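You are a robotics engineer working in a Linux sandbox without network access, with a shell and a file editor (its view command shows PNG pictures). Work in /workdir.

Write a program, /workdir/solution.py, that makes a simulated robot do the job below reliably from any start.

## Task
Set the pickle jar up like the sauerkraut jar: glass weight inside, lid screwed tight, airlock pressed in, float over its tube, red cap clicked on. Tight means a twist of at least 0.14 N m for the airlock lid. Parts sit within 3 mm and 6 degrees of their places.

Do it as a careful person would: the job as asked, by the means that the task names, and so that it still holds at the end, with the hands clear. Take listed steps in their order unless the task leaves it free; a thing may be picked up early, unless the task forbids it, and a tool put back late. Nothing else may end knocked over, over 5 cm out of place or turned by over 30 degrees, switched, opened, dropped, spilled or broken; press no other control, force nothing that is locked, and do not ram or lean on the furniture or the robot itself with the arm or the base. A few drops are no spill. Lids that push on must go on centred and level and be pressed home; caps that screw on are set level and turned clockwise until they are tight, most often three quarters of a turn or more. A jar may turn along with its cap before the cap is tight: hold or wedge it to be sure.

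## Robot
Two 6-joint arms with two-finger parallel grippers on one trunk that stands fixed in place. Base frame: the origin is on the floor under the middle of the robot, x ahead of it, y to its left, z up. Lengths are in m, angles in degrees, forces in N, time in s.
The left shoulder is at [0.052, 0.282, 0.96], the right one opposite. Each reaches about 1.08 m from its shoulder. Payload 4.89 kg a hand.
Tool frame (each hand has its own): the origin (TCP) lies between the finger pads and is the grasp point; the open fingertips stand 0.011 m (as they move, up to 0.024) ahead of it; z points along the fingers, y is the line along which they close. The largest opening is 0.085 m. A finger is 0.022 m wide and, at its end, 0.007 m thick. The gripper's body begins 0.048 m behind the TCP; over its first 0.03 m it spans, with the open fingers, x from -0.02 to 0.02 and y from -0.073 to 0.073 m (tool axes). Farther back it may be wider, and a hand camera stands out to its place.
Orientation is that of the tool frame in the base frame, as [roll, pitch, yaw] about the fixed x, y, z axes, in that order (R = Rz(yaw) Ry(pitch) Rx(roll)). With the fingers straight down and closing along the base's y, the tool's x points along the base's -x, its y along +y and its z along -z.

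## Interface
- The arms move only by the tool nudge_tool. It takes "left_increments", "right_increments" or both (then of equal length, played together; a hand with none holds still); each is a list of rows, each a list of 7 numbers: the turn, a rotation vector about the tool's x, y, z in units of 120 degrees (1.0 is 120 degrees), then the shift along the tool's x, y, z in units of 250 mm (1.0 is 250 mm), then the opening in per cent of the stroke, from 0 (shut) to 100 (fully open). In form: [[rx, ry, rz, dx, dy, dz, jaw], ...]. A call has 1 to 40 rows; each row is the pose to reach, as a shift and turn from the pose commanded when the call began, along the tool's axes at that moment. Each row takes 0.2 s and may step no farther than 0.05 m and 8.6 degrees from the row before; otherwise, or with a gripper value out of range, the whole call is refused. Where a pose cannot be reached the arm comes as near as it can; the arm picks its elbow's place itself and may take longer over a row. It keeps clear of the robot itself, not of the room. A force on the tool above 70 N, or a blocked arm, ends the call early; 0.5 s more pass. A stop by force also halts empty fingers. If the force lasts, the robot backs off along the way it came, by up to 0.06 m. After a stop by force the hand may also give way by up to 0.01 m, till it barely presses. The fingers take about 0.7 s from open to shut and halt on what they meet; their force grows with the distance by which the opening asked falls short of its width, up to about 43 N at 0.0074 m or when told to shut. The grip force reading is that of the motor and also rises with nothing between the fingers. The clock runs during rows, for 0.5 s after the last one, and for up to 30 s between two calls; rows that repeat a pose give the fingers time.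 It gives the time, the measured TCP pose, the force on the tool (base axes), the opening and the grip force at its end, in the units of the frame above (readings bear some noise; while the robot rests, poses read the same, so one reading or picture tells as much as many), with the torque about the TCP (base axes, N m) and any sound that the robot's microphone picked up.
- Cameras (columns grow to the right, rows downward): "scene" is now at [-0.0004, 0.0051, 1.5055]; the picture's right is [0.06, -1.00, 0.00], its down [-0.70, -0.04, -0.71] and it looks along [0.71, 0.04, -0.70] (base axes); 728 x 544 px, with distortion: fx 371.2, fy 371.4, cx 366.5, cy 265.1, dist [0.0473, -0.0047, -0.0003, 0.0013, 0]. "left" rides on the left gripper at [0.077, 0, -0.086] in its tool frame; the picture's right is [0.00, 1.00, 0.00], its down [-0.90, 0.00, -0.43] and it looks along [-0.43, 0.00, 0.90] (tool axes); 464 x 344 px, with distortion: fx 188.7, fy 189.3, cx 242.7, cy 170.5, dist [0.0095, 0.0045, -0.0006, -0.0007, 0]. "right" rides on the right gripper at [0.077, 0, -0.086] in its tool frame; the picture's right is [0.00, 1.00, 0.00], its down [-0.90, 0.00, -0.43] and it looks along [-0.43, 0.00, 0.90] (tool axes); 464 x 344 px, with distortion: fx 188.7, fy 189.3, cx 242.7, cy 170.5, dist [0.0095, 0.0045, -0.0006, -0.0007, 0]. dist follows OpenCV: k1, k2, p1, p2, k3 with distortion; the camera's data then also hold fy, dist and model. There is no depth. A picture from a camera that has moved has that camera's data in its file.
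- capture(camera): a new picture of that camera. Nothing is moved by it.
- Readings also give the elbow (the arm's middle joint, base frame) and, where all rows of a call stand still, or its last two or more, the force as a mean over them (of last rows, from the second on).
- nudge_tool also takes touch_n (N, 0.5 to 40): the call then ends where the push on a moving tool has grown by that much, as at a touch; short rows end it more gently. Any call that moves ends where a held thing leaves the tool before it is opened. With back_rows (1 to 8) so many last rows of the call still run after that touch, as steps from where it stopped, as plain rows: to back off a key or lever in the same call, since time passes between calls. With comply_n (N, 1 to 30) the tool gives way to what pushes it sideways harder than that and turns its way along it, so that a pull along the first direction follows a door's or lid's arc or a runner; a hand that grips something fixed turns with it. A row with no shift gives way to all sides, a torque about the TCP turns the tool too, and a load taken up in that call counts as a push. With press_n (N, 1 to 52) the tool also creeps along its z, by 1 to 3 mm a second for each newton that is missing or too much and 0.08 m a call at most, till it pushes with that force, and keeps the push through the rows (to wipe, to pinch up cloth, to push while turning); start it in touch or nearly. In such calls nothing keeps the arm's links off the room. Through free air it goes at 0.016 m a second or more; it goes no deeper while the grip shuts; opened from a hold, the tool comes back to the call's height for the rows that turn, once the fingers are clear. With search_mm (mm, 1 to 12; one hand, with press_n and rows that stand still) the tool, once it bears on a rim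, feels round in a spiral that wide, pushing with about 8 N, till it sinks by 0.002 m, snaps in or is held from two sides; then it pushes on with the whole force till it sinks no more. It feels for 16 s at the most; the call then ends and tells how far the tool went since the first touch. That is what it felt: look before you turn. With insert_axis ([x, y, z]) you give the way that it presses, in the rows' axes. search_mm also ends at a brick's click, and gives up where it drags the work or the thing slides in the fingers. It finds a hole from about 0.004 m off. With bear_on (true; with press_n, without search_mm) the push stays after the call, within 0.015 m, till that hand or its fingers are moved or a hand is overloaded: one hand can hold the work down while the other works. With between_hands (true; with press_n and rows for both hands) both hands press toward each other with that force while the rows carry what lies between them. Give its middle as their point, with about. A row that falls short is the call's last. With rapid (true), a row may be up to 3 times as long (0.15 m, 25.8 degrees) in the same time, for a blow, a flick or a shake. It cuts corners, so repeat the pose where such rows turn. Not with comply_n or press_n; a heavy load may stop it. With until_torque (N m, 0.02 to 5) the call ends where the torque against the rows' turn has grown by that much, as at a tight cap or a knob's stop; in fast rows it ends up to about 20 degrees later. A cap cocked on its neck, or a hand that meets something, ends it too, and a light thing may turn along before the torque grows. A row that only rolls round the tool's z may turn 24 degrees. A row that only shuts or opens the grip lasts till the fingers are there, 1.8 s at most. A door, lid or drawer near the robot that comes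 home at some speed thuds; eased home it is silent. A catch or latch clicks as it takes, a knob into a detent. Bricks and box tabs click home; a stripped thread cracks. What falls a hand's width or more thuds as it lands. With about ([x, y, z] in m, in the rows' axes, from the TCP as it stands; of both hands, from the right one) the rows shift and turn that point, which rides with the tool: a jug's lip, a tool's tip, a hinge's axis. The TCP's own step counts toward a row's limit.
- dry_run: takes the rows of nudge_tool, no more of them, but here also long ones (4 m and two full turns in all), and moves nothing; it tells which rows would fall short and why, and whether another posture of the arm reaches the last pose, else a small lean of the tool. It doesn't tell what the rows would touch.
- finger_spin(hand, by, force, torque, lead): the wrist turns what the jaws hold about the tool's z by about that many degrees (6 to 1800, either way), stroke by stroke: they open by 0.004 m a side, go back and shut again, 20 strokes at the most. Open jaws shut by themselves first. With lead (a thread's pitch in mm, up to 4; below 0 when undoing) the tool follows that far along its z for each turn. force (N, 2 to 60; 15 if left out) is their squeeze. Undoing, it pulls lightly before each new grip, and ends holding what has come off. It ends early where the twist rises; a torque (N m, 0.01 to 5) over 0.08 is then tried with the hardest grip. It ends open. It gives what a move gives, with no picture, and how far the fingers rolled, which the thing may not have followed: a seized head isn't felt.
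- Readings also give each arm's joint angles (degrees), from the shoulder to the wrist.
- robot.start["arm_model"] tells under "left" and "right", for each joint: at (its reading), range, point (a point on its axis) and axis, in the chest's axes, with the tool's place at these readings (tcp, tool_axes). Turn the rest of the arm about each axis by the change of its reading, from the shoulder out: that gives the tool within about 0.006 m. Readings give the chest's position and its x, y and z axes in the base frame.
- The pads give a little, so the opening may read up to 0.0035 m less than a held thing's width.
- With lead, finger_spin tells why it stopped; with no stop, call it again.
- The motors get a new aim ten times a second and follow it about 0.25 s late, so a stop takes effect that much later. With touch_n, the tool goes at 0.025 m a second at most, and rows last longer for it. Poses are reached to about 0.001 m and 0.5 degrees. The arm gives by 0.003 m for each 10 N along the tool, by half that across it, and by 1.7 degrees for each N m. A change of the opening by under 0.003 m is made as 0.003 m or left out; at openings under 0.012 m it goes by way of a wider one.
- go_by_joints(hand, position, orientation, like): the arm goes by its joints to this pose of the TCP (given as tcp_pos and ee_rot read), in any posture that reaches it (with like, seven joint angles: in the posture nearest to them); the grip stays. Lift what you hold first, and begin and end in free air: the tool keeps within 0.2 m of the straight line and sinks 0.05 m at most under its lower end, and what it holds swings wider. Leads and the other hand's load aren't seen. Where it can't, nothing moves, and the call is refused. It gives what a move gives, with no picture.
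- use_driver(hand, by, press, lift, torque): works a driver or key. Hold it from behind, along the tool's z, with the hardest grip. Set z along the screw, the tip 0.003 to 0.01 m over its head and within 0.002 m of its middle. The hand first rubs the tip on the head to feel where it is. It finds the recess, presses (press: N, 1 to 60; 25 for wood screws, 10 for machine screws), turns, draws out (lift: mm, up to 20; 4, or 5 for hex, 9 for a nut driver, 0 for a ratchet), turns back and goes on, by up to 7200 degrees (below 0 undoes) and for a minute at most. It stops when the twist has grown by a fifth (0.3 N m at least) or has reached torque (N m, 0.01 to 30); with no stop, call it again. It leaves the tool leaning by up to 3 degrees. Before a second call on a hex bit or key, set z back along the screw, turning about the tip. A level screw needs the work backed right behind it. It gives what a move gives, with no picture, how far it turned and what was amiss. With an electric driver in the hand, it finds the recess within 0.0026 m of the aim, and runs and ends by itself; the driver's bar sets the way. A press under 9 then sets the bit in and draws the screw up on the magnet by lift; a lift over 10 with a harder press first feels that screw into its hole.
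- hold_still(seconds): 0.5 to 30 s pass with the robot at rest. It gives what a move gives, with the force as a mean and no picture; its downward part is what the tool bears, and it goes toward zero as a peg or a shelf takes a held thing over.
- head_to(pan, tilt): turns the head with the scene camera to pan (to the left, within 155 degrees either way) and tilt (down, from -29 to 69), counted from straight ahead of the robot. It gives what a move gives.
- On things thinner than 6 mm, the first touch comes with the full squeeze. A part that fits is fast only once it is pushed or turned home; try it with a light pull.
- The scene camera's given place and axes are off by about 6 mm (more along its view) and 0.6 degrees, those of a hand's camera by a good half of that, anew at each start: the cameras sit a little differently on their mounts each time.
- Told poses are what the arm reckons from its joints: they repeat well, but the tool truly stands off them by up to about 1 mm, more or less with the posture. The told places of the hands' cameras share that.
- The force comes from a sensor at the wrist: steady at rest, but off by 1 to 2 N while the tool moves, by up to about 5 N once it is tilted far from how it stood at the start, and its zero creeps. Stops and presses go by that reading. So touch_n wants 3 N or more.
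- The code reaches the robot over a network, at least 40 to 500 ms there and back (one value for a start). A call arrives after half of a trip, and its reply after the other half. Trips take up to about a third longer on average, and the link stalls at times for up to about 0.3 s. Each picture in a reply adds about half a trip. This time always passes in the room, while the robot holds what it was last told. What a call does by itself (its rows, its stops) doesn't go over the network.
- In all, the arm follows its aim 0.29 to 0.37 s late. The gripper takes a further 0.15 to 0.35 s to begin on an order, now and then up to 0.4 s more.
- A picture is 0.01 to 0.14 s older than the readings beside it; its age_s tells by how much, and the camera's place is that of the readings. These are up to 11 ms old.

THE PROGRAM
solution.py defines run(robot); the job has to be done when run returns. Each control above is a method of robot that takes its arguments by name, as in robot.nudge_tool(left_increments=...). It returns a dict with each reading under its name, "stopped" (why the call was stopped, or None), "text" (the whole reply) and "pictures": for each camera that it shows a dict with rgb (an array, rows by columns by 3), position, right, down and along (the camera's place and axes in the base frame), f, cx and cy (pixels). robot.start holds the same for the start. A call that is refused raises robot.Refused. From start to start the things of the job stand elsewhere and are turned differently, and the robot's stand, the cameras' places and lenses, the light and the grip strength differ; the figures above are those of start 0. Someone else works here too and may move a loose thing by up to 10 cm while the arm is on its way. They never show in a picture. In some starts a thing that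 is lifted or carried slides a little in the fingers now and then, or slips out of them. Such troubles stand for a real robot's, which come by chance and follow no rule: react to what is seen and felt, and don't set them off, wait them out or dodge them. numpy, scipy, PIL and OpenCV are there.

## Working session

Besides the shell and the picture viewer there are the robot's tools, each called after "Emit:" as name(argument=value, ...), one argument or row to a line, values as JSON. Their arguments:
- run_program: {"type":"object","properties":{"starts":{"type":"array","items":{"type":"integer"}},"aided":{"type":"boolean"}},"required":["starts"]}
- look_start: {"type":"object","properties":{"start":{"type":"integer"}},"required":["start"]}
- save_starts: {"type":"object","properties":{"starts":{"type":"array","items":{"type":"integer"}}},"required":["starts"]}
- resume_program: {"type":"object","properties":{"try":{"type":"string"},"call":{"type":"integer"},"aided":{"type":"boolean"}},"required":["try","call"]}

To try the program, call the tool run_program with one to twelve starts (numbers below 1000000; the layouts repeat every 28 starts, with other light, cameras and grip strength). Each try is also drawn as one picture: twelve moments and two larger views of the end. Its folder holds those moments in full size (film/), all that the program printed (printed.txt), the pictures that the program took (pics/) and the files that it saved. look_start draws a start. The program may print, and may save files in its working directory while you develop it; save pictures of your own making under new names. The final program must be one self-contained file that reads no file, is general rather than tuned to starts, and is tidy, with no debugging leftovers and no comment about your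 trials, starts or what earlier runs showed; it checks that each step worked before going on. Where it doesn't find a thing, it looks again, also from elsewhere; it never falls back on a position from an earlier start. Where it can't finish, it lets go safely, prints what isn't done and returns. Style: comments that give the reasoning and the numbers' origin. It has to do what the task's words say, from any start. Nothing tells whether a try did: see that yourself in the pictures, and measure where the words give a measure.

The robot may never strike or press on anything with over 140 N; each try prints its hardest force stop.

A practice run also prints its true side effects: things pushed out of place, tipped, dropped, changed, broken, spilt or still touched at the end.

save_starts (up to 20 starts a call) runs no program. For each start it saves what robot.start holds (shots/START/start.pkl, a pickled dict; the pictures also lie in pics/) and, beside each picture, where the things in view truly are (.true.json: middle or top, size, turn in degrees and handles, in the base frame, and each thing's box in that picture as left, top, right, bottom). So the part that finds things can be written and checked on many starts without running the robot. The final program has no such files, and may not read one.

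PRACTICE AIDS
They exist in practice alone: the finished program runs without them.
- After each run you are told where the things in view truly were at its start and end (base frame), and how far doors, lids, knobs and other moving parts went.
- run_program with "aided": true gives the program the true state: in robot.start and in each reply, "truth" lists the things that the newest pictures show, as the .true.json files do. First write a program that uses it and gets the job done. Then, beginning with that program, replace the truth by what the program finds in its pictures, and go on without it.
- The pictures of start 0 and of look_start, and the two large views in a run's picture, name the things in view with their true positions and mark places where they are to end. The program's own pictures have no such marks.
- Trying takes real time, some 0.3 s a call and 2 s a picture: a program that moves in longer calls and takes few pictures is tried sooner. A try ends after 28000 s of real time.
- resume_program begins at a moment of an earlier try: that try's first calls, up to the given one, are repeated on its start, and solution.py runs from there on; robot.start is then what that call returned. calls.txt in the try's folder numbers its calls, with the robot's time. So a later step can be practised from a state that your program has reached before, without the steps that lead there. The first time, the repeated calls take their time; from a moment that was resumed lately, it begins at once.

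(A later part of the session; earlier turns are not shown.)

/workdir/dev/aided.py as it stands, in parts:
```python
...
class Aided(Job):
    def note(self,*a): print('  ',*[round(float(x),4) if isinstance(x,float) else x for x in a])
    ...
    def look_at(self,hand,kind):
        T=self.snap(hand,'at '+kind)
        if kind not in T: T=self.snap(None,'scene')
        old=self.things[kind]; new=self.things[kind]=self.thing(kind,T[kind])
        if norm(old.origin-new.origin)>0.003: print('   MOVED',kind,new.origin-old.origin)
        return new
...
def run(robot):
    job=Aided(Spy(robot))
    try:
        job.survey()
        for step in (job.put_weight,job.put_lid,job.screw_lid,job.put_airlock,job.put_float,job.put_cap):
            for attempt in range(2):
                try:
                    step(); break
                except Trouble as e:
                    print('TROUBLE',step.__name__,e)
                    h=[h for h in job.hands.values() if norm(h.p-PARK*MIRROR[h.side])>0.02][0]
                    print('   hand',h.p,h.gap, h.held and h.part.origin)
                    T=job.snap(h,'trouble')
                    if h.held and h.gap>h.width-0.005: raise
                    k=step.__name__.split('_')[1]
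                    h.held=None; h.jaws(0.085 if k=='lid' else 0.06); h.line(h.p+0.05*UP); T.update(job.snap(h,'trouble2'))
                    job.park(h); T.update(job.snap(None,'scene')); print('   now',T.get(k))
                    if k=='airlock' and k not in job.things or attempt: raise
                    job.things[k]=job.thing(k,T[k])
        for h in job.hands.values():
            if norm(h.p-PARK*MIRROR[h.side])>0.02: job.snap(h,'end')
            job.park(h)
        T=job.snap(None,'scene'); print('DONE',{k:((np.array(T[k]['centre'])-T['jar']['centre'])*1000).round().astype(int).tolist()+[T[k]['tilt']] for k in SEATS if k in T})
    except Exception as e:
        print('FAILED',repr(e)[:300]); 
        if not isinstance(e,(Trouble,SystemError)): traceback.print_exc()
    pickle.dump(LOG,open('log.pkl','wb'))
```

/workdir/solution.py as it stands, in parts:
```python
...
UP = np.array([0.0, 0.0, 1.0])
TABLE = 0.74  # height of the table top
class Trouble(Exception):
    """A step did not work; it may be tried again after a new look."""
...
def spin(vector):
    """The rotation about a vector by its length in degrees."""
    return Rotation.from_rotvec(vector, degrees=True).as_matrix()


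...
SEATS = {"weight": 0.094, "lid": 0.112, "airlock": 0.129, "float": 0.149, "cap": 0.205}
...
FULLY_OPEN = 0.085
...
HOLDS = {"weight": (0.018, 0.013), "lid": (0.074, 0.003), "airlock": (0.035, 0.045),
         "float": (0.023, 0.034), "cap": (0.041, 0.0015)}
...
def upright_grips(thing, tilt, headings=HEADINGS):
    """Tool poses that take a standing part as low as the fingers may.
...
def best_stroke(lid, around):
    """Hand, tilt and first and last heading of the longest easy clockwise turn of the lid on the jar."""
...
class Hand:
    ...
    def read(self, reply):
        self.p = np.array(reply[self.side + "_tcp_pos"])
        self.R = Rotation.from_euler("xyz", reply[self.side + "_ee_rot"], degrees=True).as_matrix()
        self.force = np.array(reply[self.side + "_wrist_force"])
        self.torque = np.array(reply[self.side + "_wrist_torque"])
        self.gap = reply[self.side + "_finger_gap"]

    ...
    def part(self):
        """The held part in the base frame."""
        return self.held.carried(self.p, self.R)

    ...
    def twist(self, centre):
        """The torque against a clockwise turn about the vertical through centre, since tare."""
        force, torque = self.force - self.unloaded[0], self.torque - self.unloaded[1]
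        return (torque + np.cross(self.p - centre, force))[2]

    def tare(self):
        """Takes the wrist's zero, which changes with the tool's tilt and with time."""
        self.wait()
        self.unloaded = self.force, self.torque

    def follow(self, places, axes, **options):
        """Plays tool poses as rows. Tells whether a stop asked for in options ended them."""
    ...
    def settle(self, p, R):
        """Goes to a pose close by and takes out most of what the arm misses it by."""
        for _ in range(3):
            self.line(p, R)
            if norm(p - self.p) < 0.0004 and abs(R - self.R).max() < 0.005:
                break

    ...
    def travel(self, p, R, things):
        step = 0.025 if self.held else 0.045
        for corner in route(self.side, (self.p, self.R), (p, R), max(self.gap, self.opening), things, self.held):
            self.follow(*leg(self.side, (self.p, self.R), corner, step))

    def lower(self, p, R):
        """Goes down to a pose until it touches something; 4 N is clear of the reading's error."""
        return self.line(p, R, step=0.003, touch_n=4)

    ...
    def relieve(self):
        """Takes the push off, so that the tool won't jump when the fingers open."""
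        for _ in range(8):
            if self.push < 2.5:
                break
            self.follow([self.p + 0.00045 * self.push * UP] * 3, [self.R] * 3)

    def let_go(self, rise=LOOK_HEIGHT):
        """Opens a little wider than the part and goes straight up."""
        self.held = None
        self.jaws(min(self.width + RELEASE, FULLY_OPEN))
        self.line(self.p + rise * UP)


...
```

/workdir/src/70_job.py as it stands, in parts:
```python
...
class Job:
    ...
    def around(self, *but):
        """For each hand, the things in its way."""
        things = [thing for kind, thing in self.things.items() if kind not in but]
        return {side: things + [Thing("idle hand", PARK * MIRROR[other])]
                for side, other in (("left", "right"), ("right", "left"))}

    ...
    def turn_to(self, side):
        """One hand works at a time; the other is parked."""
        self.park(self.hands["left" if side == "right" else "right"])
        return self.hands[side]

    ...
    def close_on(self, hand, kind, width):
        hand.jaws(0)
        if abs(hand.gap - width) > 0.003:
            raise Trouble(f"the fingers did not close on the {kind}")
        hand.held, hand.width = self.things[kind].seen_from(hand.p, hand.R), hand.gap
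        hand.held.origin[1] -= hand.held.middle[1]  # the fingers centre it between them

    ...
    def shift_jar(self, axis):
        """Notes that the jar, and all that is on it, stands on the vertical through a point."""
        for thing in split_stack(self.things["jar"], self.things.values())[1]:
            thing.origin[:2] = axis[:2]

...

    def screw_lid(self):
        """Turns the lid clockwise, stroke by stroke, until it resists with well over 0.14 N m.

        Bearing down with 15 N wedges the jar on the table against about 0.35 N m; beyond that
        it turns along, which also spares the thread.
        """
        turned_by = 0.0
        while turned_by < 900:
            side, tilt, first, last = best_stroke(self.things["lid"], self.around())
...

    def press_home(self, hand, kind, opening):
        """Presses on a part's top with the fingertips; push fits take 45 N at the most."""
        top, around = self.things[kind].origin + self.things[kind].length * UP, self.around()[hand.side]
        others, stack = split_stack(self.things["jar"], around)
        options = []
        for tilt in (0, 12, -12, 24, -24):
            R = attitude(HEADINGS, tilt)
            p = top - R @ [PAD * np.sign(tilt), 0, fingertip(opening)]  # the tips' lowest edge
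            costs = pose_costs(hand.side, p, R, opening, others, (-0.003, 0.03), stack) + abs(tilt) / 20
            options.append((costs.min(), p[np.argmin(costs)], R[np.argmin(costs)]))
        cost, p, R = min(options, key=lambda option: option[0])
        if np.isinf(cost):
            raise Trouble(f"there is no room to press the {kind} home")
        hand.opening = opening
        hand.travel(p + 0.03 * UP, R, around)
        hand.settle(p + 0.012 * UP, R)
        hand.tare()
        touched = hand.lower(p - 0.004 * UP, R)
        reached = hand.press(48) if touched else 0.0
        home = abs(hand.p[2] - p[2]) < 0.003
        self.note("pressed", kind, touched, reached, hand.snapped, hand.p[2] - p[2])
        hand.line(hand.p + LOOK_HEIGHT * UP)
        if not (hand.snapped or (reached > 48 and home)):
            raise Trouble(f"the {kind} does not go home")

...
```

```bash
cd /workdir; for d in runs/020_*; do echo "== $d $(stat -c %y $d/solution.py | cut -c12-19) $(stat -c %y $d/printed.txt | cut -c12-19)"; grep -v "False$" $d/printed.txt | cut -c1-200 | tr '\n' '|' | tr -s ' '; echo; done
```

```text
== runs/020_start13 09:44:39 10:02:41
grip weight left tilt 0 w 0.018| weight [0. 0. 0.] 0.0942|grip lid left tilt -0 w 0.074| lid [0. 0. 0.] 0.1171|grip lid left tilt 0 w 0.074|grip lid left tilt 0 w 0.074| turn 449.102 -0.1004 0.3 0.1116 True| turn 455.5109 -0.118 0.8 0.111 True| turn 466.0128 -0.1271 1.4 0.1111 True| turn 474.3134 -0.1282 1.6 0.1111 True| turn 478.5134 -0.0685 1.4 0.111 True| MOVED lid [ 0.003 -0.001 0.001]|grip lid left tilt -0 w 0.074| turn 486.9159 -0.1494 1.6 0.1117 True| turn 500.3192 -0.159 1.0 0.1117 True| turn 510.4212 -0.1299 1.1 0.1117 True| turn 522.2216 -0.1448 1.1 0.1116 True| turn 530.8216 -0.1091 1.0 0.1116 True| turn 539.4216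 -0.1255 0.4 0.1115 True| turn 548.3222 -0.1169 0.7 0.1117 True| turn 554.2211 -0.1156 1.3 0.1115 True| turn 567.6195 -0.1045 1.3 0.1114 True| turn 576.3225 -0.1358 1.5 0.1114 True| turn 583.7222 -0.0973 1.2 0.1114 True| turn 597.2222 -0.1202 1.3 0.1112 True| turn 605.7237 -0.0623 1.3 0.1112 True| turn 615.1243 -0.1304 1.5 0.1114 True| turn 629.6256 -0.1026 0.8 0.1112 True| turn 644.527 -0.1407 0.9 0.1112 True| turn 651.7298 -0.1246 0.7 0.1111 True| turn 665.533 -0.1291 0.9 0.1111 True| turn 673.6355 -0.1413 0.7 0.111 True| turn 679.339 -0.1132 1.7 0.1109 True| turn 686.9409 -0.1307 0.6 0.1109 True| turn 696.0414 -0.11 0.7 0.1108 True| turn 704.442 -0.0779 0.9 0.1109 True| turn 711.9413 -0.1496 0.6 0.1108 True| turn 715.8413 -0.0657 1.2 0.1108 True| MOVED lid [-0.006 -0.012 0.0012]|grip lid left tilt -0 w 0.074| turn 731.1424 -0.1199 1.0 0.1116 True| turn 738.054 -0.1305 1.2 0.1115 True| turn 749.1536 -0.1105 0.8 0.1117 True| turn 758.1612 -0.1225 1.3 0.1113 True| turn 772.1627 -0.1387 1.1 0.1113 True| turn 779.4635 -0.08 1.6 0.111 True| turn 786.5614 -0.1215 1.1 0.1112 True| turn 794.9614 -0.0806 1.3 0.1109 True| turn 803.8614 -0.1017 1.8 0.111 True| turn 817.4628 -0.0817 1.2 0.1107 True| turn 830.8643 -0.092 1.8 0.1108 True| turn 844.1662 -0.0084 0.6 0.1106 True| turn 853.8709 -0.0698 2.2 0.1104 True| turn 866.2773 -0.0717 0.6 0.1103 True| turn 875.8856 -0.0989 0.5 0.1103 True| turn 886.0932 -0.0805 1.8 0.1102 True| turn 901.7 -0.0765 0.2 0.1101 True| turn 916.2066 -0.0813 -0.2 0.1099 True| turn 923.1108 -0.01 0.0 0.1097 True| turn 932.5099 -0.1223 1.7 0.1095 True| turn 941.109 -0.1033 0.3 0.1094 True| turn 949.1079 -0.0848 1.8 0.1094 True| turn 953.2079 0.0604 1.0 0.1094 True|TROUBLE screw_lid the lid does not get tight| hand [0.7675 0.1078 0.9075] 0.0819 None| now {'name':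 'airlock lid', 'centre': [0.767, 0.108, 0.869], 'size': [0.074, 0.074, 0.034], 'yaw': -38.0, 'tilt': 0, 'foot_top_z': [0.852, 0.886]}|grip lid right tilt -0 w 0.074| turn 6.7037 -0.1299 1.2 0.1118 True| turn 13.7076 -0.1297 1.2 0.1117 True| turn 26.5151 -0.1402 2.2 0.1117 True|grip lid right tilt -0 w 0.074| turn 38.3349 -0.0517 -0.1 0.1113 True| turn 49.4389 -0.1006 0.7 0.1109 True| turn 53.6401 -0.0024 0.6 0.1109 True|grip lid right tilt 12 w 0.074| turn 61.7865 -0.0902 1.4 0.1116 True| turn 70.323 -0.05 0.1 0.1114 True| turn 76.4834 -0.1034 3.0 0.111 True| turn 80.5883 0.0291 1.6 0.111 True|grip lid right tilt 12 w 0.074| turn 92.5608 -0.0784 1.6 0.1114 True| turn 106.9622 0.0311 1.5 0.1108 True|grip lid right tilt 12 w 0.074| turn 119.8972 -0.0606 1.2 0.1117 True| turn 129.0242 -0.1202 1.7 0.1116 True| turn 133.1254 0.0201 1.0 0.1116 True|grip lid left tilt -0 w 0.074| turn 141.9286 -0.1102 0.7 0.1118 True| turn 155.929 -0.1384 0.4 0.1117 True| turn 160.029 -0.0592 0.6 0.1117 True|grip lid right tilt -0 w 0.074| turn 170.7311 -0.1 0.8 0.1113 True| turn 182.1329 -0.1095 1.3 0.1098 True|grip airlock right tilt -75 w 0.009|grip airlock right tilt 50 w 0.035| JAR MOVED [ 0.0002 -0.0196]| airlock [0. 0. 0.] 0.1283| [540] heard: snap| press 30.8 True|grip float left tilt -0 w 0.023|grip cap right tilt 12 w 0.041| cap [0. 0. 0.] 0.2058| [627] heard: snap| press 12.1 True|DONE {'lid': [0, 0, 66, 0], 'airlock': [0, 0, 108, 0], 'float': [0, 0, 110, 0], 'cap': [0, 0, 148, 0]}|
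== runs/020_start15 09:44:36 10:16:28
grip weight right tilt 12 w 0.018| weight [0. 0. 0.] 0.0939| MOVED lid [ 0.015 -0.074 0. ]|grip lid left tilt 12 w 0.074| lid [0. 0. 0.] 0.117|grip lid right tilt -0 w 0.074|grip lid right tilt 0 w 0.074| turn 446.8023 -0.0899 1.7 0.1111 True| turn 451.8062 -0.0089 0.6 0.1111 True| turn 463.8078 -0.0996 0.9 0.1111 True| turn 479.1107 -0.0811 1.3 0.111 True| turn 488.612 -0.0791 1.1 0.1108 True| turn 497.8155 -0.051 1.2 0.1108 True| turn 506.3161 -0.0607 1.3 0.1107 True| turn 514.0164 -0.0325 0.7 0.1106 True| turn 522.2164 -0.0522 1.4 0.1105 True| turn 529.1164 -0.0239 1.3 0.1106 True| turn 534.8164 -0.0906 1.8 0.1105 True| turn 540.6147 -0.1191 1.5 0.1102 True| turn 548.4127 -0.0891 0.8 0.1103 True| turn 558.7132 -0.0624 1.1 0.1102 True| turn 567.512 -0.0537 0.4 0.1101 True| turn 574.9126 -0.0795 1.4 0.1102 True| turn 583.2137 -0.0732 1.6 0.1101 True| turn 592.1143 -0.1098 1.5 0.1099 True| MOVED lid [ 0.01 -0.004 0.0021]|grip lid right tilt -0 w 0.074| turn 605.9202 -0.0798 -0.2 0.1113 True| turn 619.9252 -0.0896 0.1 0.1105 True| turn 633.9267 -0.0695 0.8 0.1099 True| turn 645.4294 -0.0702 1.5 0.1098 True| turn 654.2294 -0.0385 -0.4 0.1098 True| turn 666.1298 -0.0631 0.7 0.11 True| turn 674.4322 -0.0898 1.0 0.1099 True| turn 683.4327 -0.027 0.2 0.1096 True| turn 695.9337 -0.0688 0.5 0.1098 True| turn 705.4358 -0.0947 1.0 0.1096 True| turn 719.9413 -0.1443 1.2 0.1096 True| turn 733.8445 -0.0772 0.3 0.1094 True| turn 744.346 -0.0994 0.1 0.1094 True| turn 752.2561 -0.0984 0.2 0.1095 True| turn 758.3583 -0.007 -0.2 0.1095 True| turn 770.1581 -0.1048 0.3 0.109 True| turn 777.6608 -0.0802 0.2 0.1088 True| turn 787.4603 -0.0671 0.6 0.1088 True| turn 794.9604 -0.0813 1.3 0.1088 True| turn 801.0608 -0.0487 0.9 0.1087 True| turn 806.7578 -0.0089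 0.1 0.1086 True| turn 814.2585 -0.0525 0.4 0.1085 True| turn 821.4585 -0.0608 0.1 0.1085 True| turn 828.4552 -0.0966 0.1 0.1085 True| turn 836.6523 -0.0596 0.0 0.1085 True| turn 846.1528 -0.0755 0.5 0.1084 True| turn 854.9528 -0.0927 0.2 0.1084 True| turn 862.9528 -0.0361 0.3 0.1083 True| turn 871.9518 -0.0347 -0.2 0.1081 True| turn 877.8518 -0.0757 0.3 0.1082 True| turn 886.8493 -0.0705 0.8 0.108 True| turn 894.9499 -0.0638 0.4 0.108 True|TROUBLE screw_lid neither hand has room to turn the lid| hand [0.7086 0.1179 0.9058] 0.0808 None| now {'name': 'airlock lid', 'centre': [0.706, 0.121, 0.869], 'size': [0.074, 0.074, 0.034], 'yaw': -141.0, 'tilt': 0, 'foot_top_z': [0.852, 0.886]}|grip lid left tilt -0 w 0.074| turn 15.9096 -0.1204 1.4 0.111 True| turn 25.8145 -0.0404 1.6 0.1106 True| turn 40.0157 0.0621 0.9 0.1099 True| MOVED lid [ 0.002 -0.001 0.0021]|grip lid right tilt 12 w 0.074| turn 50.2608 -0.0894 0.7 0.1119 True| turn 66.0266 -0.1216 -0.3 0.1111 True|grip lid left tilt 0 w 0.074| turn 74.634 -0.1604 1.3 0.1114 True| turn 87.1404 -0.0903 0.8 0.1112 True| turn 91.4404 0.0107 0.9 0.1112 True|grip lid left tilt -0 w 0.074| turn 107.3463 -0.0884 1.0 0.1111 True| turn 115.2518 -0.0817 0.9 0.1105 True| MOVED lid [ 0.003 -0.002 0.0014]|grip lid right tilt 12 w 0.074| turn 129.5765 -0.0999 0.0 0.1118 True| turn 138.5422 -0.0779 0.4 0.1115 True| turn 145.5863 -0.0889 0.5 0.1113 True|grip lid right tilt -0 w 0.074| turn 163.4872 -0.1401 0.8 0.1113 True| turn 172.2891 -0.0996 0.7 0.1109 True|grip lid right tilt 12 w 0.074| turn 188.5106 -0.0889 0.5 0.1114 True| turn 197.6777 0.0101 0.8 0.111 True|grip lid right tilt 12 w 0.074| turn 206.5466 -0.0393 -0.3 0.1117 True| turn 214.19 -0.049 -0.2 0.1115 True| turn 222.711 -0.1404 0.0 0.1114 True|grip lid left tilt -0 w 0.074| turn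 232.5151 -0.0994 0.3 0.1116 True| turn 241.2356 -0.064 0.1 0.1111 True| turn 250.4378 0.0271 1.2 0.1108 True| MOVED lid [ 0.005 -0.001 0.0012]|grip lid right tilt 12 w 0.074| turn 261.6053 -0.0893 1.5 0.1114 True| turn 272.0743 -0.0504 -0.4 0.1109 True| turn 276.4743 -0.0404 0.2 0.1108 True|grip lid right tilt 12 w 0.074| turn 292.0648 -0.0883 0.2 0.1114 True| turn 300.0103 -0.026 0.3 0.1112 True| turn 304.5103 -0.0676 0.8 0.1112 True| MOVED lid [0.003 0. 0.0008]|grip lid left tilt 0 w 0.074| turn 319.8132 -0.1304 1.1 0.1119 True| turn 326.716 -0.0695 0.9 0.1116 True| turn 334.3186 -0.0502 1.4 0.1118 True| turn 343.2208 0.0406 1.6 0.1119 True| MOVED lid [ 0.003 -0.001 0.0001]|grip lid right tilt -0 w 0.074| turn 360.8233 -0.0815 1.0 0.1107 True| turn 367.7276 -0.0809 0.6 0.1097 True| turn 372.332 0.0405 0.9 0.1096 True| MOVED lid [0.001 0.002 0.0024]|grip lid right tilt 12 w 0.074| turn 396.9736 -0.0988 1.5 0.1117 True| turn 401.5554 -0.0494 0.1 0.1117 True|grip lid right tilt -0 w 0.074| turn 415.6558 -0.1395 1.1 0.1117 True| turn 424.858 -0.1082 0.8 0.1118 True| turn 428.9592 0.0107 1.7 0.1118 True|grip lid right tilt -0 w 0.074| turn 441.1781 -0.0698 0.5 0.1102 True| turn 448.8884 -0.0814 1.1 0.1093 True| turn 456.194 -0.0886 0.5 0.1093 True| turn 464.3964 -0.0801 1.2 0.1092 True| MOVED lid [0.003 0.001 0.0028]|grip lid left tilt -12 w 0.074| turn 473.5783 -0.0879 0.7 0.1117 True| turn 483.183 -0.1095 0.8 0.1114 True| turn 489.4901 -0.0683 1.1 0.1111 True| turn 499.7945 -0.075 0.4 0.1111 True| MOVED lid [ 0.006 -0.001 0.0009]|grip lid left tilt 0 w 0.074| turn 507.0056 -0.0394 0.3 0.1114 True| turn 513.1149 -0.0082 1.6 0.1106 True|grip airlock right tilt -90 w 0.009|grip airlock left tilt 50 w 0.035| JAR MOVED [ 0.0464 -0.0126]| airlock [0. 0. 0.] 0.1286| [1080] heard: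 snap| press 20.6 True|grip float left tilt -0 w 0.023|grip cap left tilt -0 w 0.041| cap [0. 0. 0.] 0.2061| [1213] heard: snap| pressed cap True 20.8 True 0.0001|DONE {'weight': [-1, -1, 45, 0], 'lid': [0, 0, 66, 0], 'airlock': [0, 0, 108, 0], 'float': [0, -1, 110, 0], 'cap': [0, 0, 148, 0]}|
== runs/020_start20 09:45:00 10:10:37
grip weight right tilt 24 w 0.018| weight [0. 0. 0.] 0.0941|grip lid left tilt -0 w 0.074| lid [0. 0. 0.] 0.1169|grip lid right tilt 0 w 0.074|grip lid right tilt 0 w 0.074| turn 498.6076 0.0197 0.9 0.1083 True| turn 504.6151 -0.1406 1.3 0.1082 True| turn 509.0253 -0.0977 1.6 0.1081 True| turn 515.0328 -0.1302 1.1 0.1082 True| turn 520.9362 -0.1285 0.7 0.108 True| turn 528.5421 -0.1301 1.8 0.1081 True| turn 536.5424 -0.1142 1.9 0.1078 True| turn 546.2424 -0.1182 1.0 0.108 True| turn 554.943 -0.1219 1.7 0.1081 True| turn 561.143 -0.1097 1.7 0.108 True| turn 566.9438 -0.1235 2.2 0.108 True| turn 572.0438 -0.1496 1.6 0.108 True| turn 577.8438 -0.1103 1.4 0.1079 True| turn 585.5438 -0.0972 0.7 0.108 True| turn 591.5438 -0.1282 1.2 0.108 True| turn 598.3446 -0.1186 1.3 0.108 True| turn 604.3446 -0.0755 0.7 0.108 True| turn 611.4446 -0.1051 1.1 0.108 True| turn 618.5446 -0.1066 0.8 0.1079 True| turn 626.6446 -0.0965 1.5 0.1079 True| turn 634.9452 -0.0905 0.7 0.1078 True| MOVED lid [ 0.018 -0.01 0.0042]|grip lid right tilt 0 w 0.074| turn 642.1625 -0.1506 1.2 0.112 True| turn 649.9631 -0.1319 0.9 0.112 True| turn 655.9764 -0.1416 1.5 0.1118 True| turn 664.3758 -0.1276 1.4 0.1115 True| turn 670.6789 -0.1125 1.0 0.1116 True| turn 676.9861 -0.1404 1.0 0.1114 True| turn 683.1871 -0.1514 1.1 0.1114 True| turn 690.8871 -0.1641 1.5 0.1112 True| turn 696.8879 -0.1626 2.4 0.111 True| turn 703.7886 -0.1658 1.9 0.111 True| turn 709.1857 -0.155 1.2 0.1109 True| turn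 716.2826 -0.1334 1.7 0.1106 True| turn 723.1825 -0.1412 1.3 0.1104 True| turn 729.9891 -0.1111 1.7 0.1102 True| turn 735.9925 -0.1241 1.4 0.1101 True| turn 743.8982 -0.1329 1.0 0.1098 True| turn 749.0021 -0.1297 1.2 0.1097 True| turn 755.1152 -0.0756 1.0 0.1095 True| turn 761.4183 -0.1382 2.2 0.1094 True| turn 768.0372 -0.1238 1.3 0.1094 True| turn 775.2403 -0.1275 1.2 0.1092 True| turn 782.4653 -0.0848 1.0 0.1089 True| turn 791.9658 -0.1212 0.7 0.1089 True| turn 800.186 -0.1279 1.0 0.1086 True| turn 807.9925 -0.0769 1.2 0.1084 True| turn 815.5111 -0.1026 1.4 0.1083 True| turn 823.013 -0.1455 0.8 0.1083 True| turn 829.6251 -0.0835 0.9 0.108 True| turn 840.6258 -0.1552 1.3 0.1076 True| turn 848.0257 -0.099 1.4 0.1075 True| turn 854.631 -0.1409 1.5 0.1073 True| turn 863.7194 -0.1557 0.9 0.1068 True| turn 870.8034 -0.1159 0.3 0.1058 True| turn 878.5979 -0.1144 0.0 0.1045 True| turn 885.2465 -0.0668 0.9 0.1045 True| turn 892.8931 -0.0491 0.7 0.104 True| turn 899.4058 -0.0346 1.6 0.1042 True| turn 908.2151 -0.0999 1.2 0.1042 True| turn 914.7143 -0.1022 0.7 0.1039 True| turn 921.4261 -0.1117 1.0 0.104 True| turn 928.6288 -0.126 1.8 0.1041 True| turn 938.1309 -0.0669 0.9 0.1039 True| turn 944.9339 -0.0369 0.5 0.1038 True| turn 952.0402 -0.0752 1.6 0.1038 True|TROUBLE screw_lid the lid does not get tight| hand [ 0.6822 -0.0971 0.9015] 0.0824 None| now {'name': 'airlock lid', 'centre': [0.681, -0.098, 0.869], 'size': [0.074, 0.074, 0.034], 'yaw': 107.0, 'tilt': 0, 'foot_top_z': [0.852, 0.886]}|grip lid right tilt 0 w 0.074| turn 16.3003 -0.1102 1.0 0.1113 True| turn 24.8034 -0.0901 1.5 0.1105 True| turn 29.0034 -0.0428 1.1 0.1105 True| MOVED lid [0.002 0.002 0.0015]|grip lid right tilt 12 w 0.074| turn 46.2466 -0.1093 1.8 0.111 True| turn 53.8918 -0.1508 1.7 0.1103 True| turn 58.443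 -0.1217 1.1 0.1106 True|grip lid right tilt 12 w 0.074| turn 78.7309 -0.1204 0.9 0.1104 True| turn 88.2772 -0.1117 2.7 0.1102 True| turn 97.1015 -0.0205 1.7 0.1098 True| MOVED lid [0.003 0. 0.0022]|grip lid right tilt 12 w 0.074| turn 111.4019 -0.1294 1.0 0.1103 True| turn 117.3236 -0.0787 -0.3 0.1101 True| turn 124.446 -0.1198 1.7 0.1101 True|grip lid right tilt 12 w 0.074| turn 133.6638 -0.1098 0.2 0.1116 True| turn 144.3307 -0.1217 0.7 0.1111 True| turn 151.9279 -0.1043 1.4 0.1106 True| MOVED lid [0.003 0.001 0.0014]|grip lid right tilt 12 w 0.074| turn 159.2501 -0.0599 0.0 0.1109 True| turn 167.7939 -0.072 1.1 0.1107 True| turn 174.3384 -0.0291 0.5 0.1105 True| turn 177.9384 -0.1093 1.4 0.1105 True| MOVED lid [0.003 0. 0.0015]|grip lid right tilt 12 w 0.074| turn 194.0263 -0.0716 1.6 0.1112 True| turn 202.7245 -0.1198 1.2 0.1102 True| turn 206.5044 -0.0399 1.5 0.1102 True|grip lid right tilt 12 w 0.074| turn 214.8466 -0.0401 -0.6 0.1114 True| turn 220.0675 -0.0203 0.0 0.1107 True| turn 227.0908 -0.09 0.8 0.1106 True| turn 232.1122 -0.0885 0.2 0.1103 True| turn 238.833 -0.0733 0.6 0.1098 True| turn 242.733 -0.1108 1.2 0.1098 True| MOVED lid [0.005 0.001 0.0022]|grip lid right tilt 12 w 0.074| turn 257.1012 -0.1287 1.5 0.1114 True| turn 263.2459 -0.0374 0.4 0.111 True| turn 267.3921 -0.0285 0.0 0.11 True| turn 271.5921 -0.1298 1.7 0.1099 True|grip lid right tilt 12 w 0.074| turn 280.3355 -0.1018 0.1 0.1118 True| turn 289.3039 -0.1214 1.4 0.111 True| turn 298.87 -0.1509 1.5 0.1101 True| turn 305.6143 -0.1156 1.5 0.1098 True| turn 309.6358 0.0311 1.4 0.1098 True| MOVED lid [0.005 0.001 0.0022]|grip lid right tilt 12 w 0.074| turn 331.8244 -0.1202 1.7 0.1097 True| turn 341.7693 -0.0505 1.2 0.1096 True| turn 345.3693 0.0605 1.7 0.1096 True| MOVED lid [0.002 0. 0.0024]|grip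 lid right tilt 12 w 0.074| turn 361.2117 -0.041 0.4 0.111 True| turn 371.0371 -0.0692 1.5 0.1099 True| turn 376.6589 -0.0691 0.0 0.1096 True| turn 380.3603 -0.022 2.3 0.1095 True| turn 384.5603 -0.0304 1.5 0.1096 True| MOVED lid [0.004 0.001 0.0024]|grip lid right tilt 12 w 0.074| turn 398.2762 -0.1012 1.4 0.1109 True| turn 407.0778 -0.0937 0.9 0.1101 True| turn 416.4443 -0.0543 1.8 0.1096 True| turn 420.6443 0.0393 1.6 0.1096 True| MOVED lid [0.005 0.003 0.0024]|grip lid right tilt -0 w 0.074| turn 429.4549 -0.1209 0.8 0.1111 True| turn 437.1607 -0.1221 0.9 0.1112 True| turn 443.4639 -0.1109 1.6 0.111 True| turn 447.4639 0.0393 1.9 0.1109 True| MOVED lid [0.004 0.002 0.0011]|grip lid right tilt -0 w 0.074| turn 458.2751 -0.1203 2.1 0.1118 True| turn 464.8812 -0.0421 0.6 0.1113 True| turn 472.9854 -0.1421 1.8 0.1112 True| turn 486.3848 -0.0541 1.1 0.1108 True| MOVED lid [0.005 0.002 0.0012]|grip lid right tilt -0 w 0.074| turn 500.3906 -0.0895 0.9 0.1113 True| turn 510.6027 -0.0916 0.6 0.1108 True| turn 519.7043 -0.0896 0.7 0.1103 True| turn 534.0102 -0.018 1.0 0.1095 True| MOVED lid [0.004 0.001 0.0025]|grip lid right tilt -0 w 0.074| turn 548.2161 -0.0994 1.1 0.1112 True| turn 555.2352 -0.0504 0.2 0.1107 True| turn 563.3377 -0.1046 1.4 0.1099 True| turn 569.9486 -0.1314 1.3 0.1096 True| MOVED lid [0.005 0.002 0.0024]|grip lid right tilt -0 w 0.074| turn 581.0569 -0.1099 0.6 0.1111 True| turn 591.4646 -0.0495 2.2 0.1104 True| turn 605.4703 -0.1329 2.7 0.1104 True| turn 619.3717 -0.1295 0.5 0.1102 True| MOVED lid [0.005 0. 0.0018]|grip lid right tilt -0 w 0.074| turn 632.8953 -0.08 0.2 0.111 True| turn 644.4022 -0.1492 0.8 0.1103 True| turn 652.3123 -0.1102 1.3 0.1098 True| turn 665.9138 -0.0904 1.0 0.1091 True| turn 673.0176 -0.1254 1.2 0.1087 True| turn 676.8228 0.028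 0.9 0.1087 True| MOVED lid [0.007 0.001 0.0033]|grip lid right tilt -0 w 0.074| turn 695.1326 -0.0803 0.7 0.1113 True| turn 707.5403 -0.0898 1.0 0.111 True| turn 720.7484 -0.1409 1.1 0.1107 True| turn 727.7532 -0.1026 2.6 0.1102 True| turn 736.8581 -0.1355 1.8 0.1101 True| turn 744.0583 -0.1594 1.8 0.1097 True| MOVED lid [0.007 0. 0.0023]|grip lid right tilt -0 w 0.074| turn 751.9839 -0.0529 -1.5 0.1109 True| turn 760.9866 -0.0802 -0.1 0.1095 True| turn 768.3994 -0.0606 -0.4 0.1077 True| turn 781.8112 -0.1493 0.0 0.1074 True| turn 790.9162 -0.1483 0.5 0.1074 True| turn 797.9231 -0.1342 0.8 0.1072 True| turn 808.325 -0.1418 0.7 0.1068 True| turn 815.425 -0.1075 0.3 0.1068 True| turn 819.525 -0.0889 0.9 0.1069 True| MOVED lid [ 0.01 -0.001 0.0051]|grip lid right tilt -0 w 0.074| turn 828.1347 -0.1199 1.1 0.1119 True| turn 837.4395 -0.0728 1.0 0.1112 True| turn 847.4513 -0.108 0.2 0.1108 True| turn 859.7563 -0.083 -0.1 0.1099 True| turn 868.5594 -0.1299 1.8 0.109 True| turn 875.5684 -0.0868 0.1 0.1082 True| turn 882.5691 -0.122 0.9 0.1078 True| turn 890.7713 -0.0424 0.2 0.107 True| turn 896.8806 -0.119 1.1 0.1066 True| turn 903.2768 -0.1421 1.3 0.1062 True| turn 907.4738 0.024 1.4 0.1061 True|TROUBLE screw_lid the lid does not get tight| hand [ 0.7818 -0.0797 0.9045] 0.0824 None| now {'name': 'airlock lid', 'centre': [0.776, -0.081, 0.869], 'size': [0.074, 0.074, 0.034], 'yaw': -54.0, 'tilt': 0, 'foot_top_z': [0.852, 0.886]}|FAILED Trouble('the lid does not get tight')|
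== runs/020_start22 09:44:58 10:03:02
grip weight left tilt 12 w 0.018| weight [0. 0. 0.] 0.094|grip lid left tilt 36 w 0.074| lid [0. 0. 0.] 0.1166|grip lid left tilt -0 w 0.074|grip lid left tilt -0 w 0.074| turn 445.1022 -0.1099 1.1 0.1115 True| turn 455.7102 -0.1515 2.9 0.1109 True| turn 470.5114 -0.1485 1.4 0.1105 True| turn 475.7287 -0.0273 1.4 0.1104 True| turn 488.4291 -0.1239 1.0 0.1102 True| turn 496.9385 -0.1003 0.8 0.1103 True| turn 504.4445 -0.1039 1.3 0.1103 True| turn 518.8476 -0.0233 1.0 0.11 True| turn 525.5515 -0.137 1.1 0.11 True| turn 531.255 -0.0981 0.7 0.1099 True| turn 536.5554 -0.0439 1.0 0.1097 True| turn 542.4587 -0.0421 0.5 0.1099 True| turn 548.353 -0.0643 1.6 0.1097 True| turn 555.3514 -0.1376 1.6 0.1094 True| turn 560.9476 -0.0532 1.2 0.1094 True| turn 568.3476 -0.1107 1.5 0.1093 True| turn 577.2482 -0.0836 1.5 0.1092 True| turn 582.5434 0.0037 -0.7 0.1092 True| turn 587.3387 0.0016 0.1 0.1091 True| turn 592.5387 -0.0565 1.9 0.109 True| turn 599.7387 -0.0963 2.8 0.1092 True| turn 604.4397 -0.1505 1.0 0.1089 True| turn 611.2349 -0.0599 1.1 0.109 True| turn 618.8355 -0.0749 1.4 0.1091 True| turn 623.4366 -0.0539 1.6 0.109 True| turn 629.3332 -0.0513 0.3 0.1087 True| turn 635.0367 -0.0983 0.5 0.1088 True| turn 644.3388 -0.0108 1.2 0.1087 True| turn 650.9419 -0.1348 2.6 0.1085 True| turn 654.8419 -0.0926 1.2 0.1085 True| MOVED lid [-0.003 -0.021 0.0035]|grip lid left tilt 0 w 0.074| turn 664.2677 -0.0903 2.5 0.1118 True| turn 678.5691 -0.0996 0.6 0.1108 True| turn 694.4681 -0.0502 1.7 0.1099 True| turn 701.4744 -0.1193 2.7 0.1094 True| turn 712.8747 -0.051 0.6 0.1085 True| turn 723.9698 -0.0962 2.2 0.108 True| turn 732.7661 -0.0445 2.2 0.107 True| turn 746.2664 -0.0827 1.8 0.1063 True| turn 757.6704 -0.0751 2.1 0.1055 True| turn 767.2787 -0.0904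 1.7 0.1052 True| turn 775.5863 -0.1661 1.3 0.1045 True| turn 785.8999 -0.1075 1.3 0.1038 True| turn 794.3218 -0.0755 1.6 0.1033 True| turn 802.2255 -0.0739 2.8 0.1033 True| turn 809.328 -0.1524 2.1 0.1029 True| turn 815.8304 -0.03 1.7 0.1031 True| turn 824.4327 -0.0682 1.7 0.1029 True| turn 832.4318 -0.0458 1.4 0.1026 True| turn 839.0333 -0.092 2.2 0.1028 True| turn 847.3333 -0.0612 1.5 0.1026 True| turn 853.5333 -0.0911 1.6 0.1026 True| turn 858.7343 -0.1286 2.0 0.1025 True| turn 865.5343 -0.0298 1.1 0.1027 True| turn 872.535 -0.0917 1.2 0.1025 True| turn 879.035 -0.005 0.6 0.1026 True| turn 887.3356 -0.0793 1.6 0.1026 True| turn 896.6361 -0.0938 1.8 0.1026 True| turn 901.7364 -0.0513 1.4 0.1026 True| turn 907.5373 -0.02 2.0 0.1027 True| turn 916.6395 -0.0697 0.4 0.1025 True| turn 923.0403 -0.0534 1.2 0.1027 True| turn 930.241 -0.1503 2.8 0.1026 True| turn 937.9416 -0.0897 0.3 0.1023 True| turn 944.2452 -0.1188 1.6 0.1025 True| turn 952.7482 -0.1038 2.1 0.1026 True| turn 959.15 -0.0701 0.7 0.1025 True| turn 965.2508 -0.118 1.6 0.1026 True| turn 973.4532 -0.1168 3.0 0.1024 True| turn 982.1538 0.0173 -0.2 0.1025 True|TROUBLE screw_lid the lid does not get tight| hand [0.7715 0.076 0.9002] 0.0814 None| now {'name': 'airlock lid', 'centre': [0.772, 0.076, 0.869], 'size': [0.074, 0.074, 0.034], 'yaw': 111.0, 'tilt': 0, 'foot_top_z': [0.852, 0.886]}|grip lid right tilt -0 w 0.074| turn 11.5042 -0.1096 1.5 0.1121 True| turn 25.6142 -0.071 1.3 0.1118 True| turn 39.5199 -0.1385 1.4 0.1118 True| MOVED lid [0.001 0.003 0.0002]|grip lid right tilt -0 w 0.074| turn 52.1249 -0.0798 0.9 0.1114 True| turn 63.6297 -0.06 1.5 0.111 True| turn 72.8399 -0.0828 1.6 0.1108 True| turn 76.7412 0.0296 1.2 0.1108 True|grip lid right tilt 12 w 0.074| turn 91.1412 -0.0889 0.9 0.1113 True| turn 100.3683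 -0.1094 0.9 0.1109 True|grip airlock right tilt 105 w 0.035|grip airlock left tilt 75 w 0.035| JAR MOVED [-0.0223 -0.0224]| airlock [0. 0. 0.] 0.1287| [477] heard: snap| press 27.6 True|grip float left tilt -0 w 0.023|grip cap right tilt 24 w 0.041| cap [0. 0. 0.] 0.2138| cap [-0.0006 -0.001 0. ] 0.2139| cap [ 0.0006 -0.001 0. ] 0.2136| cap [0.0011 0. 0. ] 0.2138| cap [0.0006 0.001 0. ] 0.2138| cap [-0.0006 0.001 0. ] 0.214| cap [-0.0011 0. 0. ] 0.2137| cap [-0.0016 -0.001 0. ] 0.2137| cap [ 0. -0.0019 0. ] 0.2139| cap [ 0.0016 -0.001 0. ] 0.2061| [612] heard: snap| press 17.2 True|DONE {'lid': [0, 0, 66, 0], 'airlock': [0, 0, 108, 0], 'float': [0, 0, 110, 0], 'cap': [0, 0, 148, 0]}|
== runs/020_start6 09:44:39 09:54:17
grip weight left tilt 12 w 0.018| weight [0. 0. 0.] 0.0942|grip lid left tilt 12 w 0.074| lid [0. 0. 0.] 0.1171|grip lid left tilt 12 w 0.074|grip lid left tilt 12 w 0.074|grip lid left tilt 12 w 0.074|grip airlock left tilt 60 w 0.035| airlock [0. 0. 0.] 0.1287| [212] heard: snap| press 17.9 True|grip float left tilt 24 w 0.023|grip cap left tilt 24 w 0.041| cap [0. 0. 0.] 0.2136| cap [-0.0006 -0.001 0. ] 0.2061| [315] heard: snap| pressed cap True 22.3 True 0.0|DONE {'weight': [0, -1, 45, 0], 'lid': [0, 0, 66, 0], 'airlock': [0, 0, 108, 0], 'float': [0, 0, 110, 0], 'cap': [0, 0, 148, 0]}|
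== runs/020_start7 09:44:38 09:58:36
grip weight left tilt 12 w 0.018| weight [0. 0. 0.] 0.094|grip lid left tilt 24 w 0.074| lid [0. 0. 0.] 0.1261| lid [-0.0008 -0.0013 0. ] 0.117|grip lid left tilt -0 w 0.074|grip lid left tilt -0 w 0.074| turn 443.8019 -0.11 1.2 0.1121 True| turn 451.1081 -0.0792 0.5 0.1121 True| turn 456.212 -0.0485 0.8 0.1122 True| turn 462.915 -0.1185 1.3 0.1121 True| turn 469.8157 -0.1189 1.1 0.112 True| turn 474.9165 -0.1176 0.7 0.112 True| turn 479.8165 -0.0579 0.8 0.112 True| turn 486.0165 -0.0772 0.7 0.112 True| turn 490.9165 -0.1292 1.0 0.112 True| turn 497.7173 -0.0077 0.3 0.1119 True| turn 503.2182 -0.1193 0.7 0.1119 True| turn 508.0223 -0.0372 0.3 0.1119 True| turn 515.8249 -0.0577 0.6 0.1119 True| turn 521.7283 -0.0583 0.3 0.1119 True| turn 526.8371 -0.129 0.8 0.1118 True| turn 531.6464 -0.0964 0.2 0.1118 True| turn 535.6514 -0.0978 0.4 0.1118 True| turn 539.7624 -0.1383 1.2 0.1119 True| turn 547.4682 -0.1203 0.9 0.1119 True| turn 554.3798 -0.1077 0.8 0.1119 True| turn 558.381 -0.0494 1.1 0.1119 True| MOVED lid [ 0.002 -0.003 0.0001]|grip lid left tilt -0 w 0.074| turn 564.0845 -0.1295 0.8 0.1122 True| turn 569.3883 -0.1296 0.7 0.1122 True| turn 576.389 -0.129 0.6 0.112 True| turn 582.6898 -0.0374 0.9 0.112 True| turn 591.9904 -0.1186 0.4 0.1122 True| turn 601.8904 -0.0867 0.8 0.112 True| turn 609.591 -0.0893 0.5 0.112 True| turn 619.3932 -0.1157 1.0 0.1122 True| turn 626.2939 -0.121 0.7 0.1122 True| turn 634.4963 -0.1205 0.6 0.1122 True| turn 640.8034 -0.0338 0.1 0.1123 True| turn 649.1046 -0.1317 0.9 0.1123 True| turn 658.613 -0.0746 -0.8 0.1123 True| turn 664.221 -0.1577 0.8 0.1123 True| turn 669.9289 -0.1413 1.5 0.1119 True| turn 679.9279 -0.1275 1.1 0.1119 True| turn 690.6297 -0.1384 0.9 0.1119 True| turn 697.4363 -0.0804 0.2 0.1119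 True| turn 703.8463 -0.078 0.1 0.1121 True| turn 711.249 -0.1406 0.7 0.1121 True| turn 723.2527 -0.1084 0.5 0.1121 True| turn 730.1556 -0.1514 1.2 0.112 True| turn 738.5535 -0.12 1.5 0.112 True| turn 745.5564 -0.1208 0.7 0.112 True| turn 751.7572 -0.1113 1.0 0.1117 True| turn 761.3618 -0.1593 2.2 0.1118 True| turn 772.4618 -0.1576 1.2 0.1119 True| turn 779.9618 -0.12 0.3 0.1119 True| turn 788.9618 -0.1488 1.3 0.1121 True| turn 796.1625 -0.1519 1.4 0.1119 True| turn 806.763 -0.1394 0.5 0.1118 True| turn 812.9705 -0.1196 0.4 0.112 True| turn 819.0737 -0.1121 0.4 0.112 True| turn 827.0762 -0.1523 0.9 0.1116 True| turn 835.8813 -0.1605 1.8 0.1116 True| MOVED lid [-0.006 -0.002 0.0004]|grip lid left tilt 0 w 0.074| turn 844.5836 -0.1502 1.8 0.112 True| turn 853.086 -0.0795 1.5 0.1121 True| turn 863.1865 -0.1098 1.1 0.112 True| turn 871.186 -0.1095 1.8 0.112 True| turn 880.1866 -0.1303 1.0 0.112 True| turn 887.7873 -0.0802 1.5 0.112 True| turn 896.3896 -0.1297 1.4 0.112 True| turn 903.9955 -0.1078 1.0 0.112 True| turn 912.8006 -0.1419 1.9 0.112 True| turn 923.4025 -0.1181 1.1 0.1119 True| turn 930.52 -0.1389 1.5 0.1119 True| turn 936.9232 -0.0934 1.8 0.1119 True| turn 946.3316 -0.1814 1.2 0.1116 True| turn 952.1454 -0.1189 0.6 0.1119 True| turn 958.7643 -0.1326 1.7 0.1118 True| turn 969.9661 -0.0887 1.3 0.1118 True| turn 979.8741 -0.0961 2.0 0.1117 True| turn 988.1892 -0.1111 1.4 0.1115 True| turn 998.9832 -0.0939 0.7 0.1117 True| turn 1008.3879 -0.1065 1.4 0.1119 True| turn 1016.7974 -0.1474 2.0 0.1118 True| turn 1024.8981 -0.1216 2.2 0.1117 True| turn 1037.9919 -0.0974 0.7 0.1116 True| turn 1047.3925 -0.0939 1.4 0.1115 True| turn 1057.6925 -0.1262 2.2 0.1114 True| turn 1068.9942 -0.1291 0.9 0.1116 True| turn 1077.2948 -0.1235 2.3 0.1115 True| turn 1087.7954 -0.1394 1.4 0.1115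 True| turn 1096.7036 -0.0911 2.1 0.1114 True| turn 1107.0113 -0.1293 1.4 0.1116 True| turn 1111.2161 -0.0708 1.8 0.1116 True|TROUBLE screw_lid the lid does not get tight| hand [0.8631 0.0641 0.9096] 0.0829 None| now {'name': 'airlock lid', 'centre': [0.863, 0.064, 0.869], 'size': [0.074, 0.074, 0.034], 'yaw': 36.0, 'tilt': 0, 'foot_top_z': [0.852, 0.886]}|grip lid left tilt 0 w 0.074| turn 6.7018 -0.0691 -0.1 0.1121 True| turn 13.2025 -0.0688 0.0 0.112 True| turn 21.7049 -0.1296 0.5 0.112 True| turn 30.41 -0.1394 0.3 0.1119 True| turn 37.2166 -0.1193 0.0 0.112 True|grip lid left tilt 0 w 0.074| turn 48.3184 -0.1499 1.5 0.1119 True| turn 54.8253 -0.1295 0.6 0.112 True| turn 62.328 -0.1603 1.5 0.112 True| turn 72.336 -0.1301 1.2 0.112 True|grip lid left tilt 0 w 0.074| turn 84.8376 -0.1199 0.9 0.1118 True| turn 91.5421 -0.1402 1.2 0.1118 True| turn 100.4443 -0.0302 1.2 0.1118 True|grip lid right tilt 12 w 0.074| turn 115.0997 -0.081 0.8 0.112 True| turn 127.4143 -0.0814 0.3 0.1119 True| MOVED lid [0.003 0. 0.0001]|grip lid right tilt 12 w 0.074| turn 143.5685 -0.14 1.3 0.112 True| turn 151.8781 -0.1508 1.1 0.112 True| turn 155.9891 0.0098 1.1 0.112 True|grip lid left tilt 12 w 0.074| turn 163.207 0.0044 0.0 0.111 True| turn 170.9285 -0.0169 0.1 0.1109 True| turn 176.9285 0.0142 0.7 0.1109 True| turn 185.1291 -0.0477 0.2 0.111 True| turn 192.032 -0.0581 1.5 0.111 True| turn 201.4123 0.0707 1.5 0.111 True|TROUBLE screw_lid neither hand has room to turn the lid| hand [0.8699 0.0597 0.9109] 0.0808 None| now {'name': 'airlock lid', 'centre': [0.87, 0.06, 0.869], 'size': [0.074, 0.074, 0.034], 'yaw': -162.0, 'tilt': 0, 'foot_top_z': [0.852, 0.886]}|FAILED Trouble('neither hand has room to turn the lid')|
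```

```bash
cd /workdir && python3 - <<'E'
s=open('src/70_job.py').read()
a=s.index('    def screw_lid(self):'); b=s.index('    def press_home(')
s=s[:a]+'''    def grip_lid(self):
        """Takes the lid on the jar by its rim. Gives the hand and how far it can turn from there."""
        side, tilt, first, last = best_stroke(self.things["lid"], self.around())
        hand = self.turn_to(side)
        hand.opening = FULLY_OPEN
        p, R = upright_grips(self.things["lid"], tilt, first)
        hand.travel(p + 0.04 * UP, R, self.around()[side])
        p, R = upright_grips(self.look_at(hand, "lid"), tilt, first)
        hand.settle(p + 0.035 * UP, R)
        hand.tare()
        if hand.lower(p + 0.002 * UP, R):
            raise Trouble("the fingers met the lid")
        hand.settle(p, R)
        self.close_on(hand, "lid", HOLDS["lid"][0])
        return hand, first - last

    def screw_lid(self):
        """Turns the lid clockwise, stroke by stroke, until it resists with well over 0.14 N m.

        The thread runs with 0.04 N m and gets tight after about a turn and a quarter. Bearing
        down with 12 N wedges the jar on the table against about 0.3 N m; beyond that it turns
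        along, which spares the thread. The twist is read at rest after each piece of a stroke,
        as a stop by torque would take it off before it could be read.
        """
        turned_by, push, twists = 0.0, 12.0, [0.0]
        while turned_by < 900:
            hand, sweep = self.grip_lid()
            centre, tight = hand.part.origin, False
            while sweep > 5 and not tight:
                angles = np.arange(5.0, min(sweep, 60 if turned_by < 350 else 20) + 1, 5.0)
                turns = spin(-angles[:, None] * UP)
                hand.follow(centre + turns @ (hand.p - centre), turns @ hand.R,
                            press_n=push, insert_axis=(-UP @ hand.R).tolist())
                turned_by, sweep = turned_by + angles[-1], sweep - angles[-1]
                twists.append(hand.twist(centre))
                tight = twists[-1] > 0.22 or min(twists[-2:]) > 0.18  # the reading is good to 0.03 N m
                if min(twists[-2:]) > 0.10:  # the jar turns along too soon: wedge it harder
                    push = min(push + 4, 24)
                self.note("turn", turned_by, twists[-1], hand.push, hand.part.origin[2] - TABLE)
            hand.relieve()
            self.shift_jar(hand.part.origin)
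            self.things["lid"].origin[2] = TABLE + max(SEATS["lid"], hand.part.origin[2] - TABLE)
            hand.let_go(0.04)
            if tight:
                return
        raise Trouble("the lid does not get tight")

'''+s[b:]
open('src/70_job.py','w').write(s)
s=open('dev/aided.py').read()
s=s.replace("LOG=[]\n","""LOG=[]
import builtins
OUT=open('out.txt','w')
def print(*a):
    builtins.print(*a,file=OUT,flush=True)
    if a and str(a[0]).startswith(('DONE','FAILED')): builtins.print(str(a[0]))
""").replace("traceback.print_exc()","print(traceback.format_exc())")
open('dev/aided.py','w').write(s)
E
cat > dev/brief.py <<'E'
import sys,glob,re
for d in sorted(glob.glob(f'/workdir/runs/{sys.argv[1]}_*'),key=lambda d:int(d.split('start')[1])):
    L=[re.sub(r'\s+',' ',l.strip()) for l in open(d+'/out.txt')]
    turns=[l.split()[1:] for l in L if l.startswith('turn')]
    out=[]
    if turns: out.append('lid %s tw %s/%s z %s'%(turns[-1][0],turns[-2][1] if len(turns)>1 else '',turns[-1][1],turns[-1][3]))
    for k in('weight','lid','airlock','cap'):
        n=sum(l.startswith(k+' [') for l in L)
        if n>1: out.append(f'{k}x{n}')
    out+=[l[:170] for l in L if not l.startswith(('turn','grip','weight [','lid [','airlock [','cap [')) and 'heard: snap' not in l]
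    print(d.split('_')[-1],' | '.join(out)[:int(sys.argv[2]) if len(sys.argv)>2 else 700])
E
cat src/[1-4]0_*.py src/70_job.py dev/fixed.py dev/aided.py > solution.py; python3 -m py_compile solution.py
```

```text
(no output)
```

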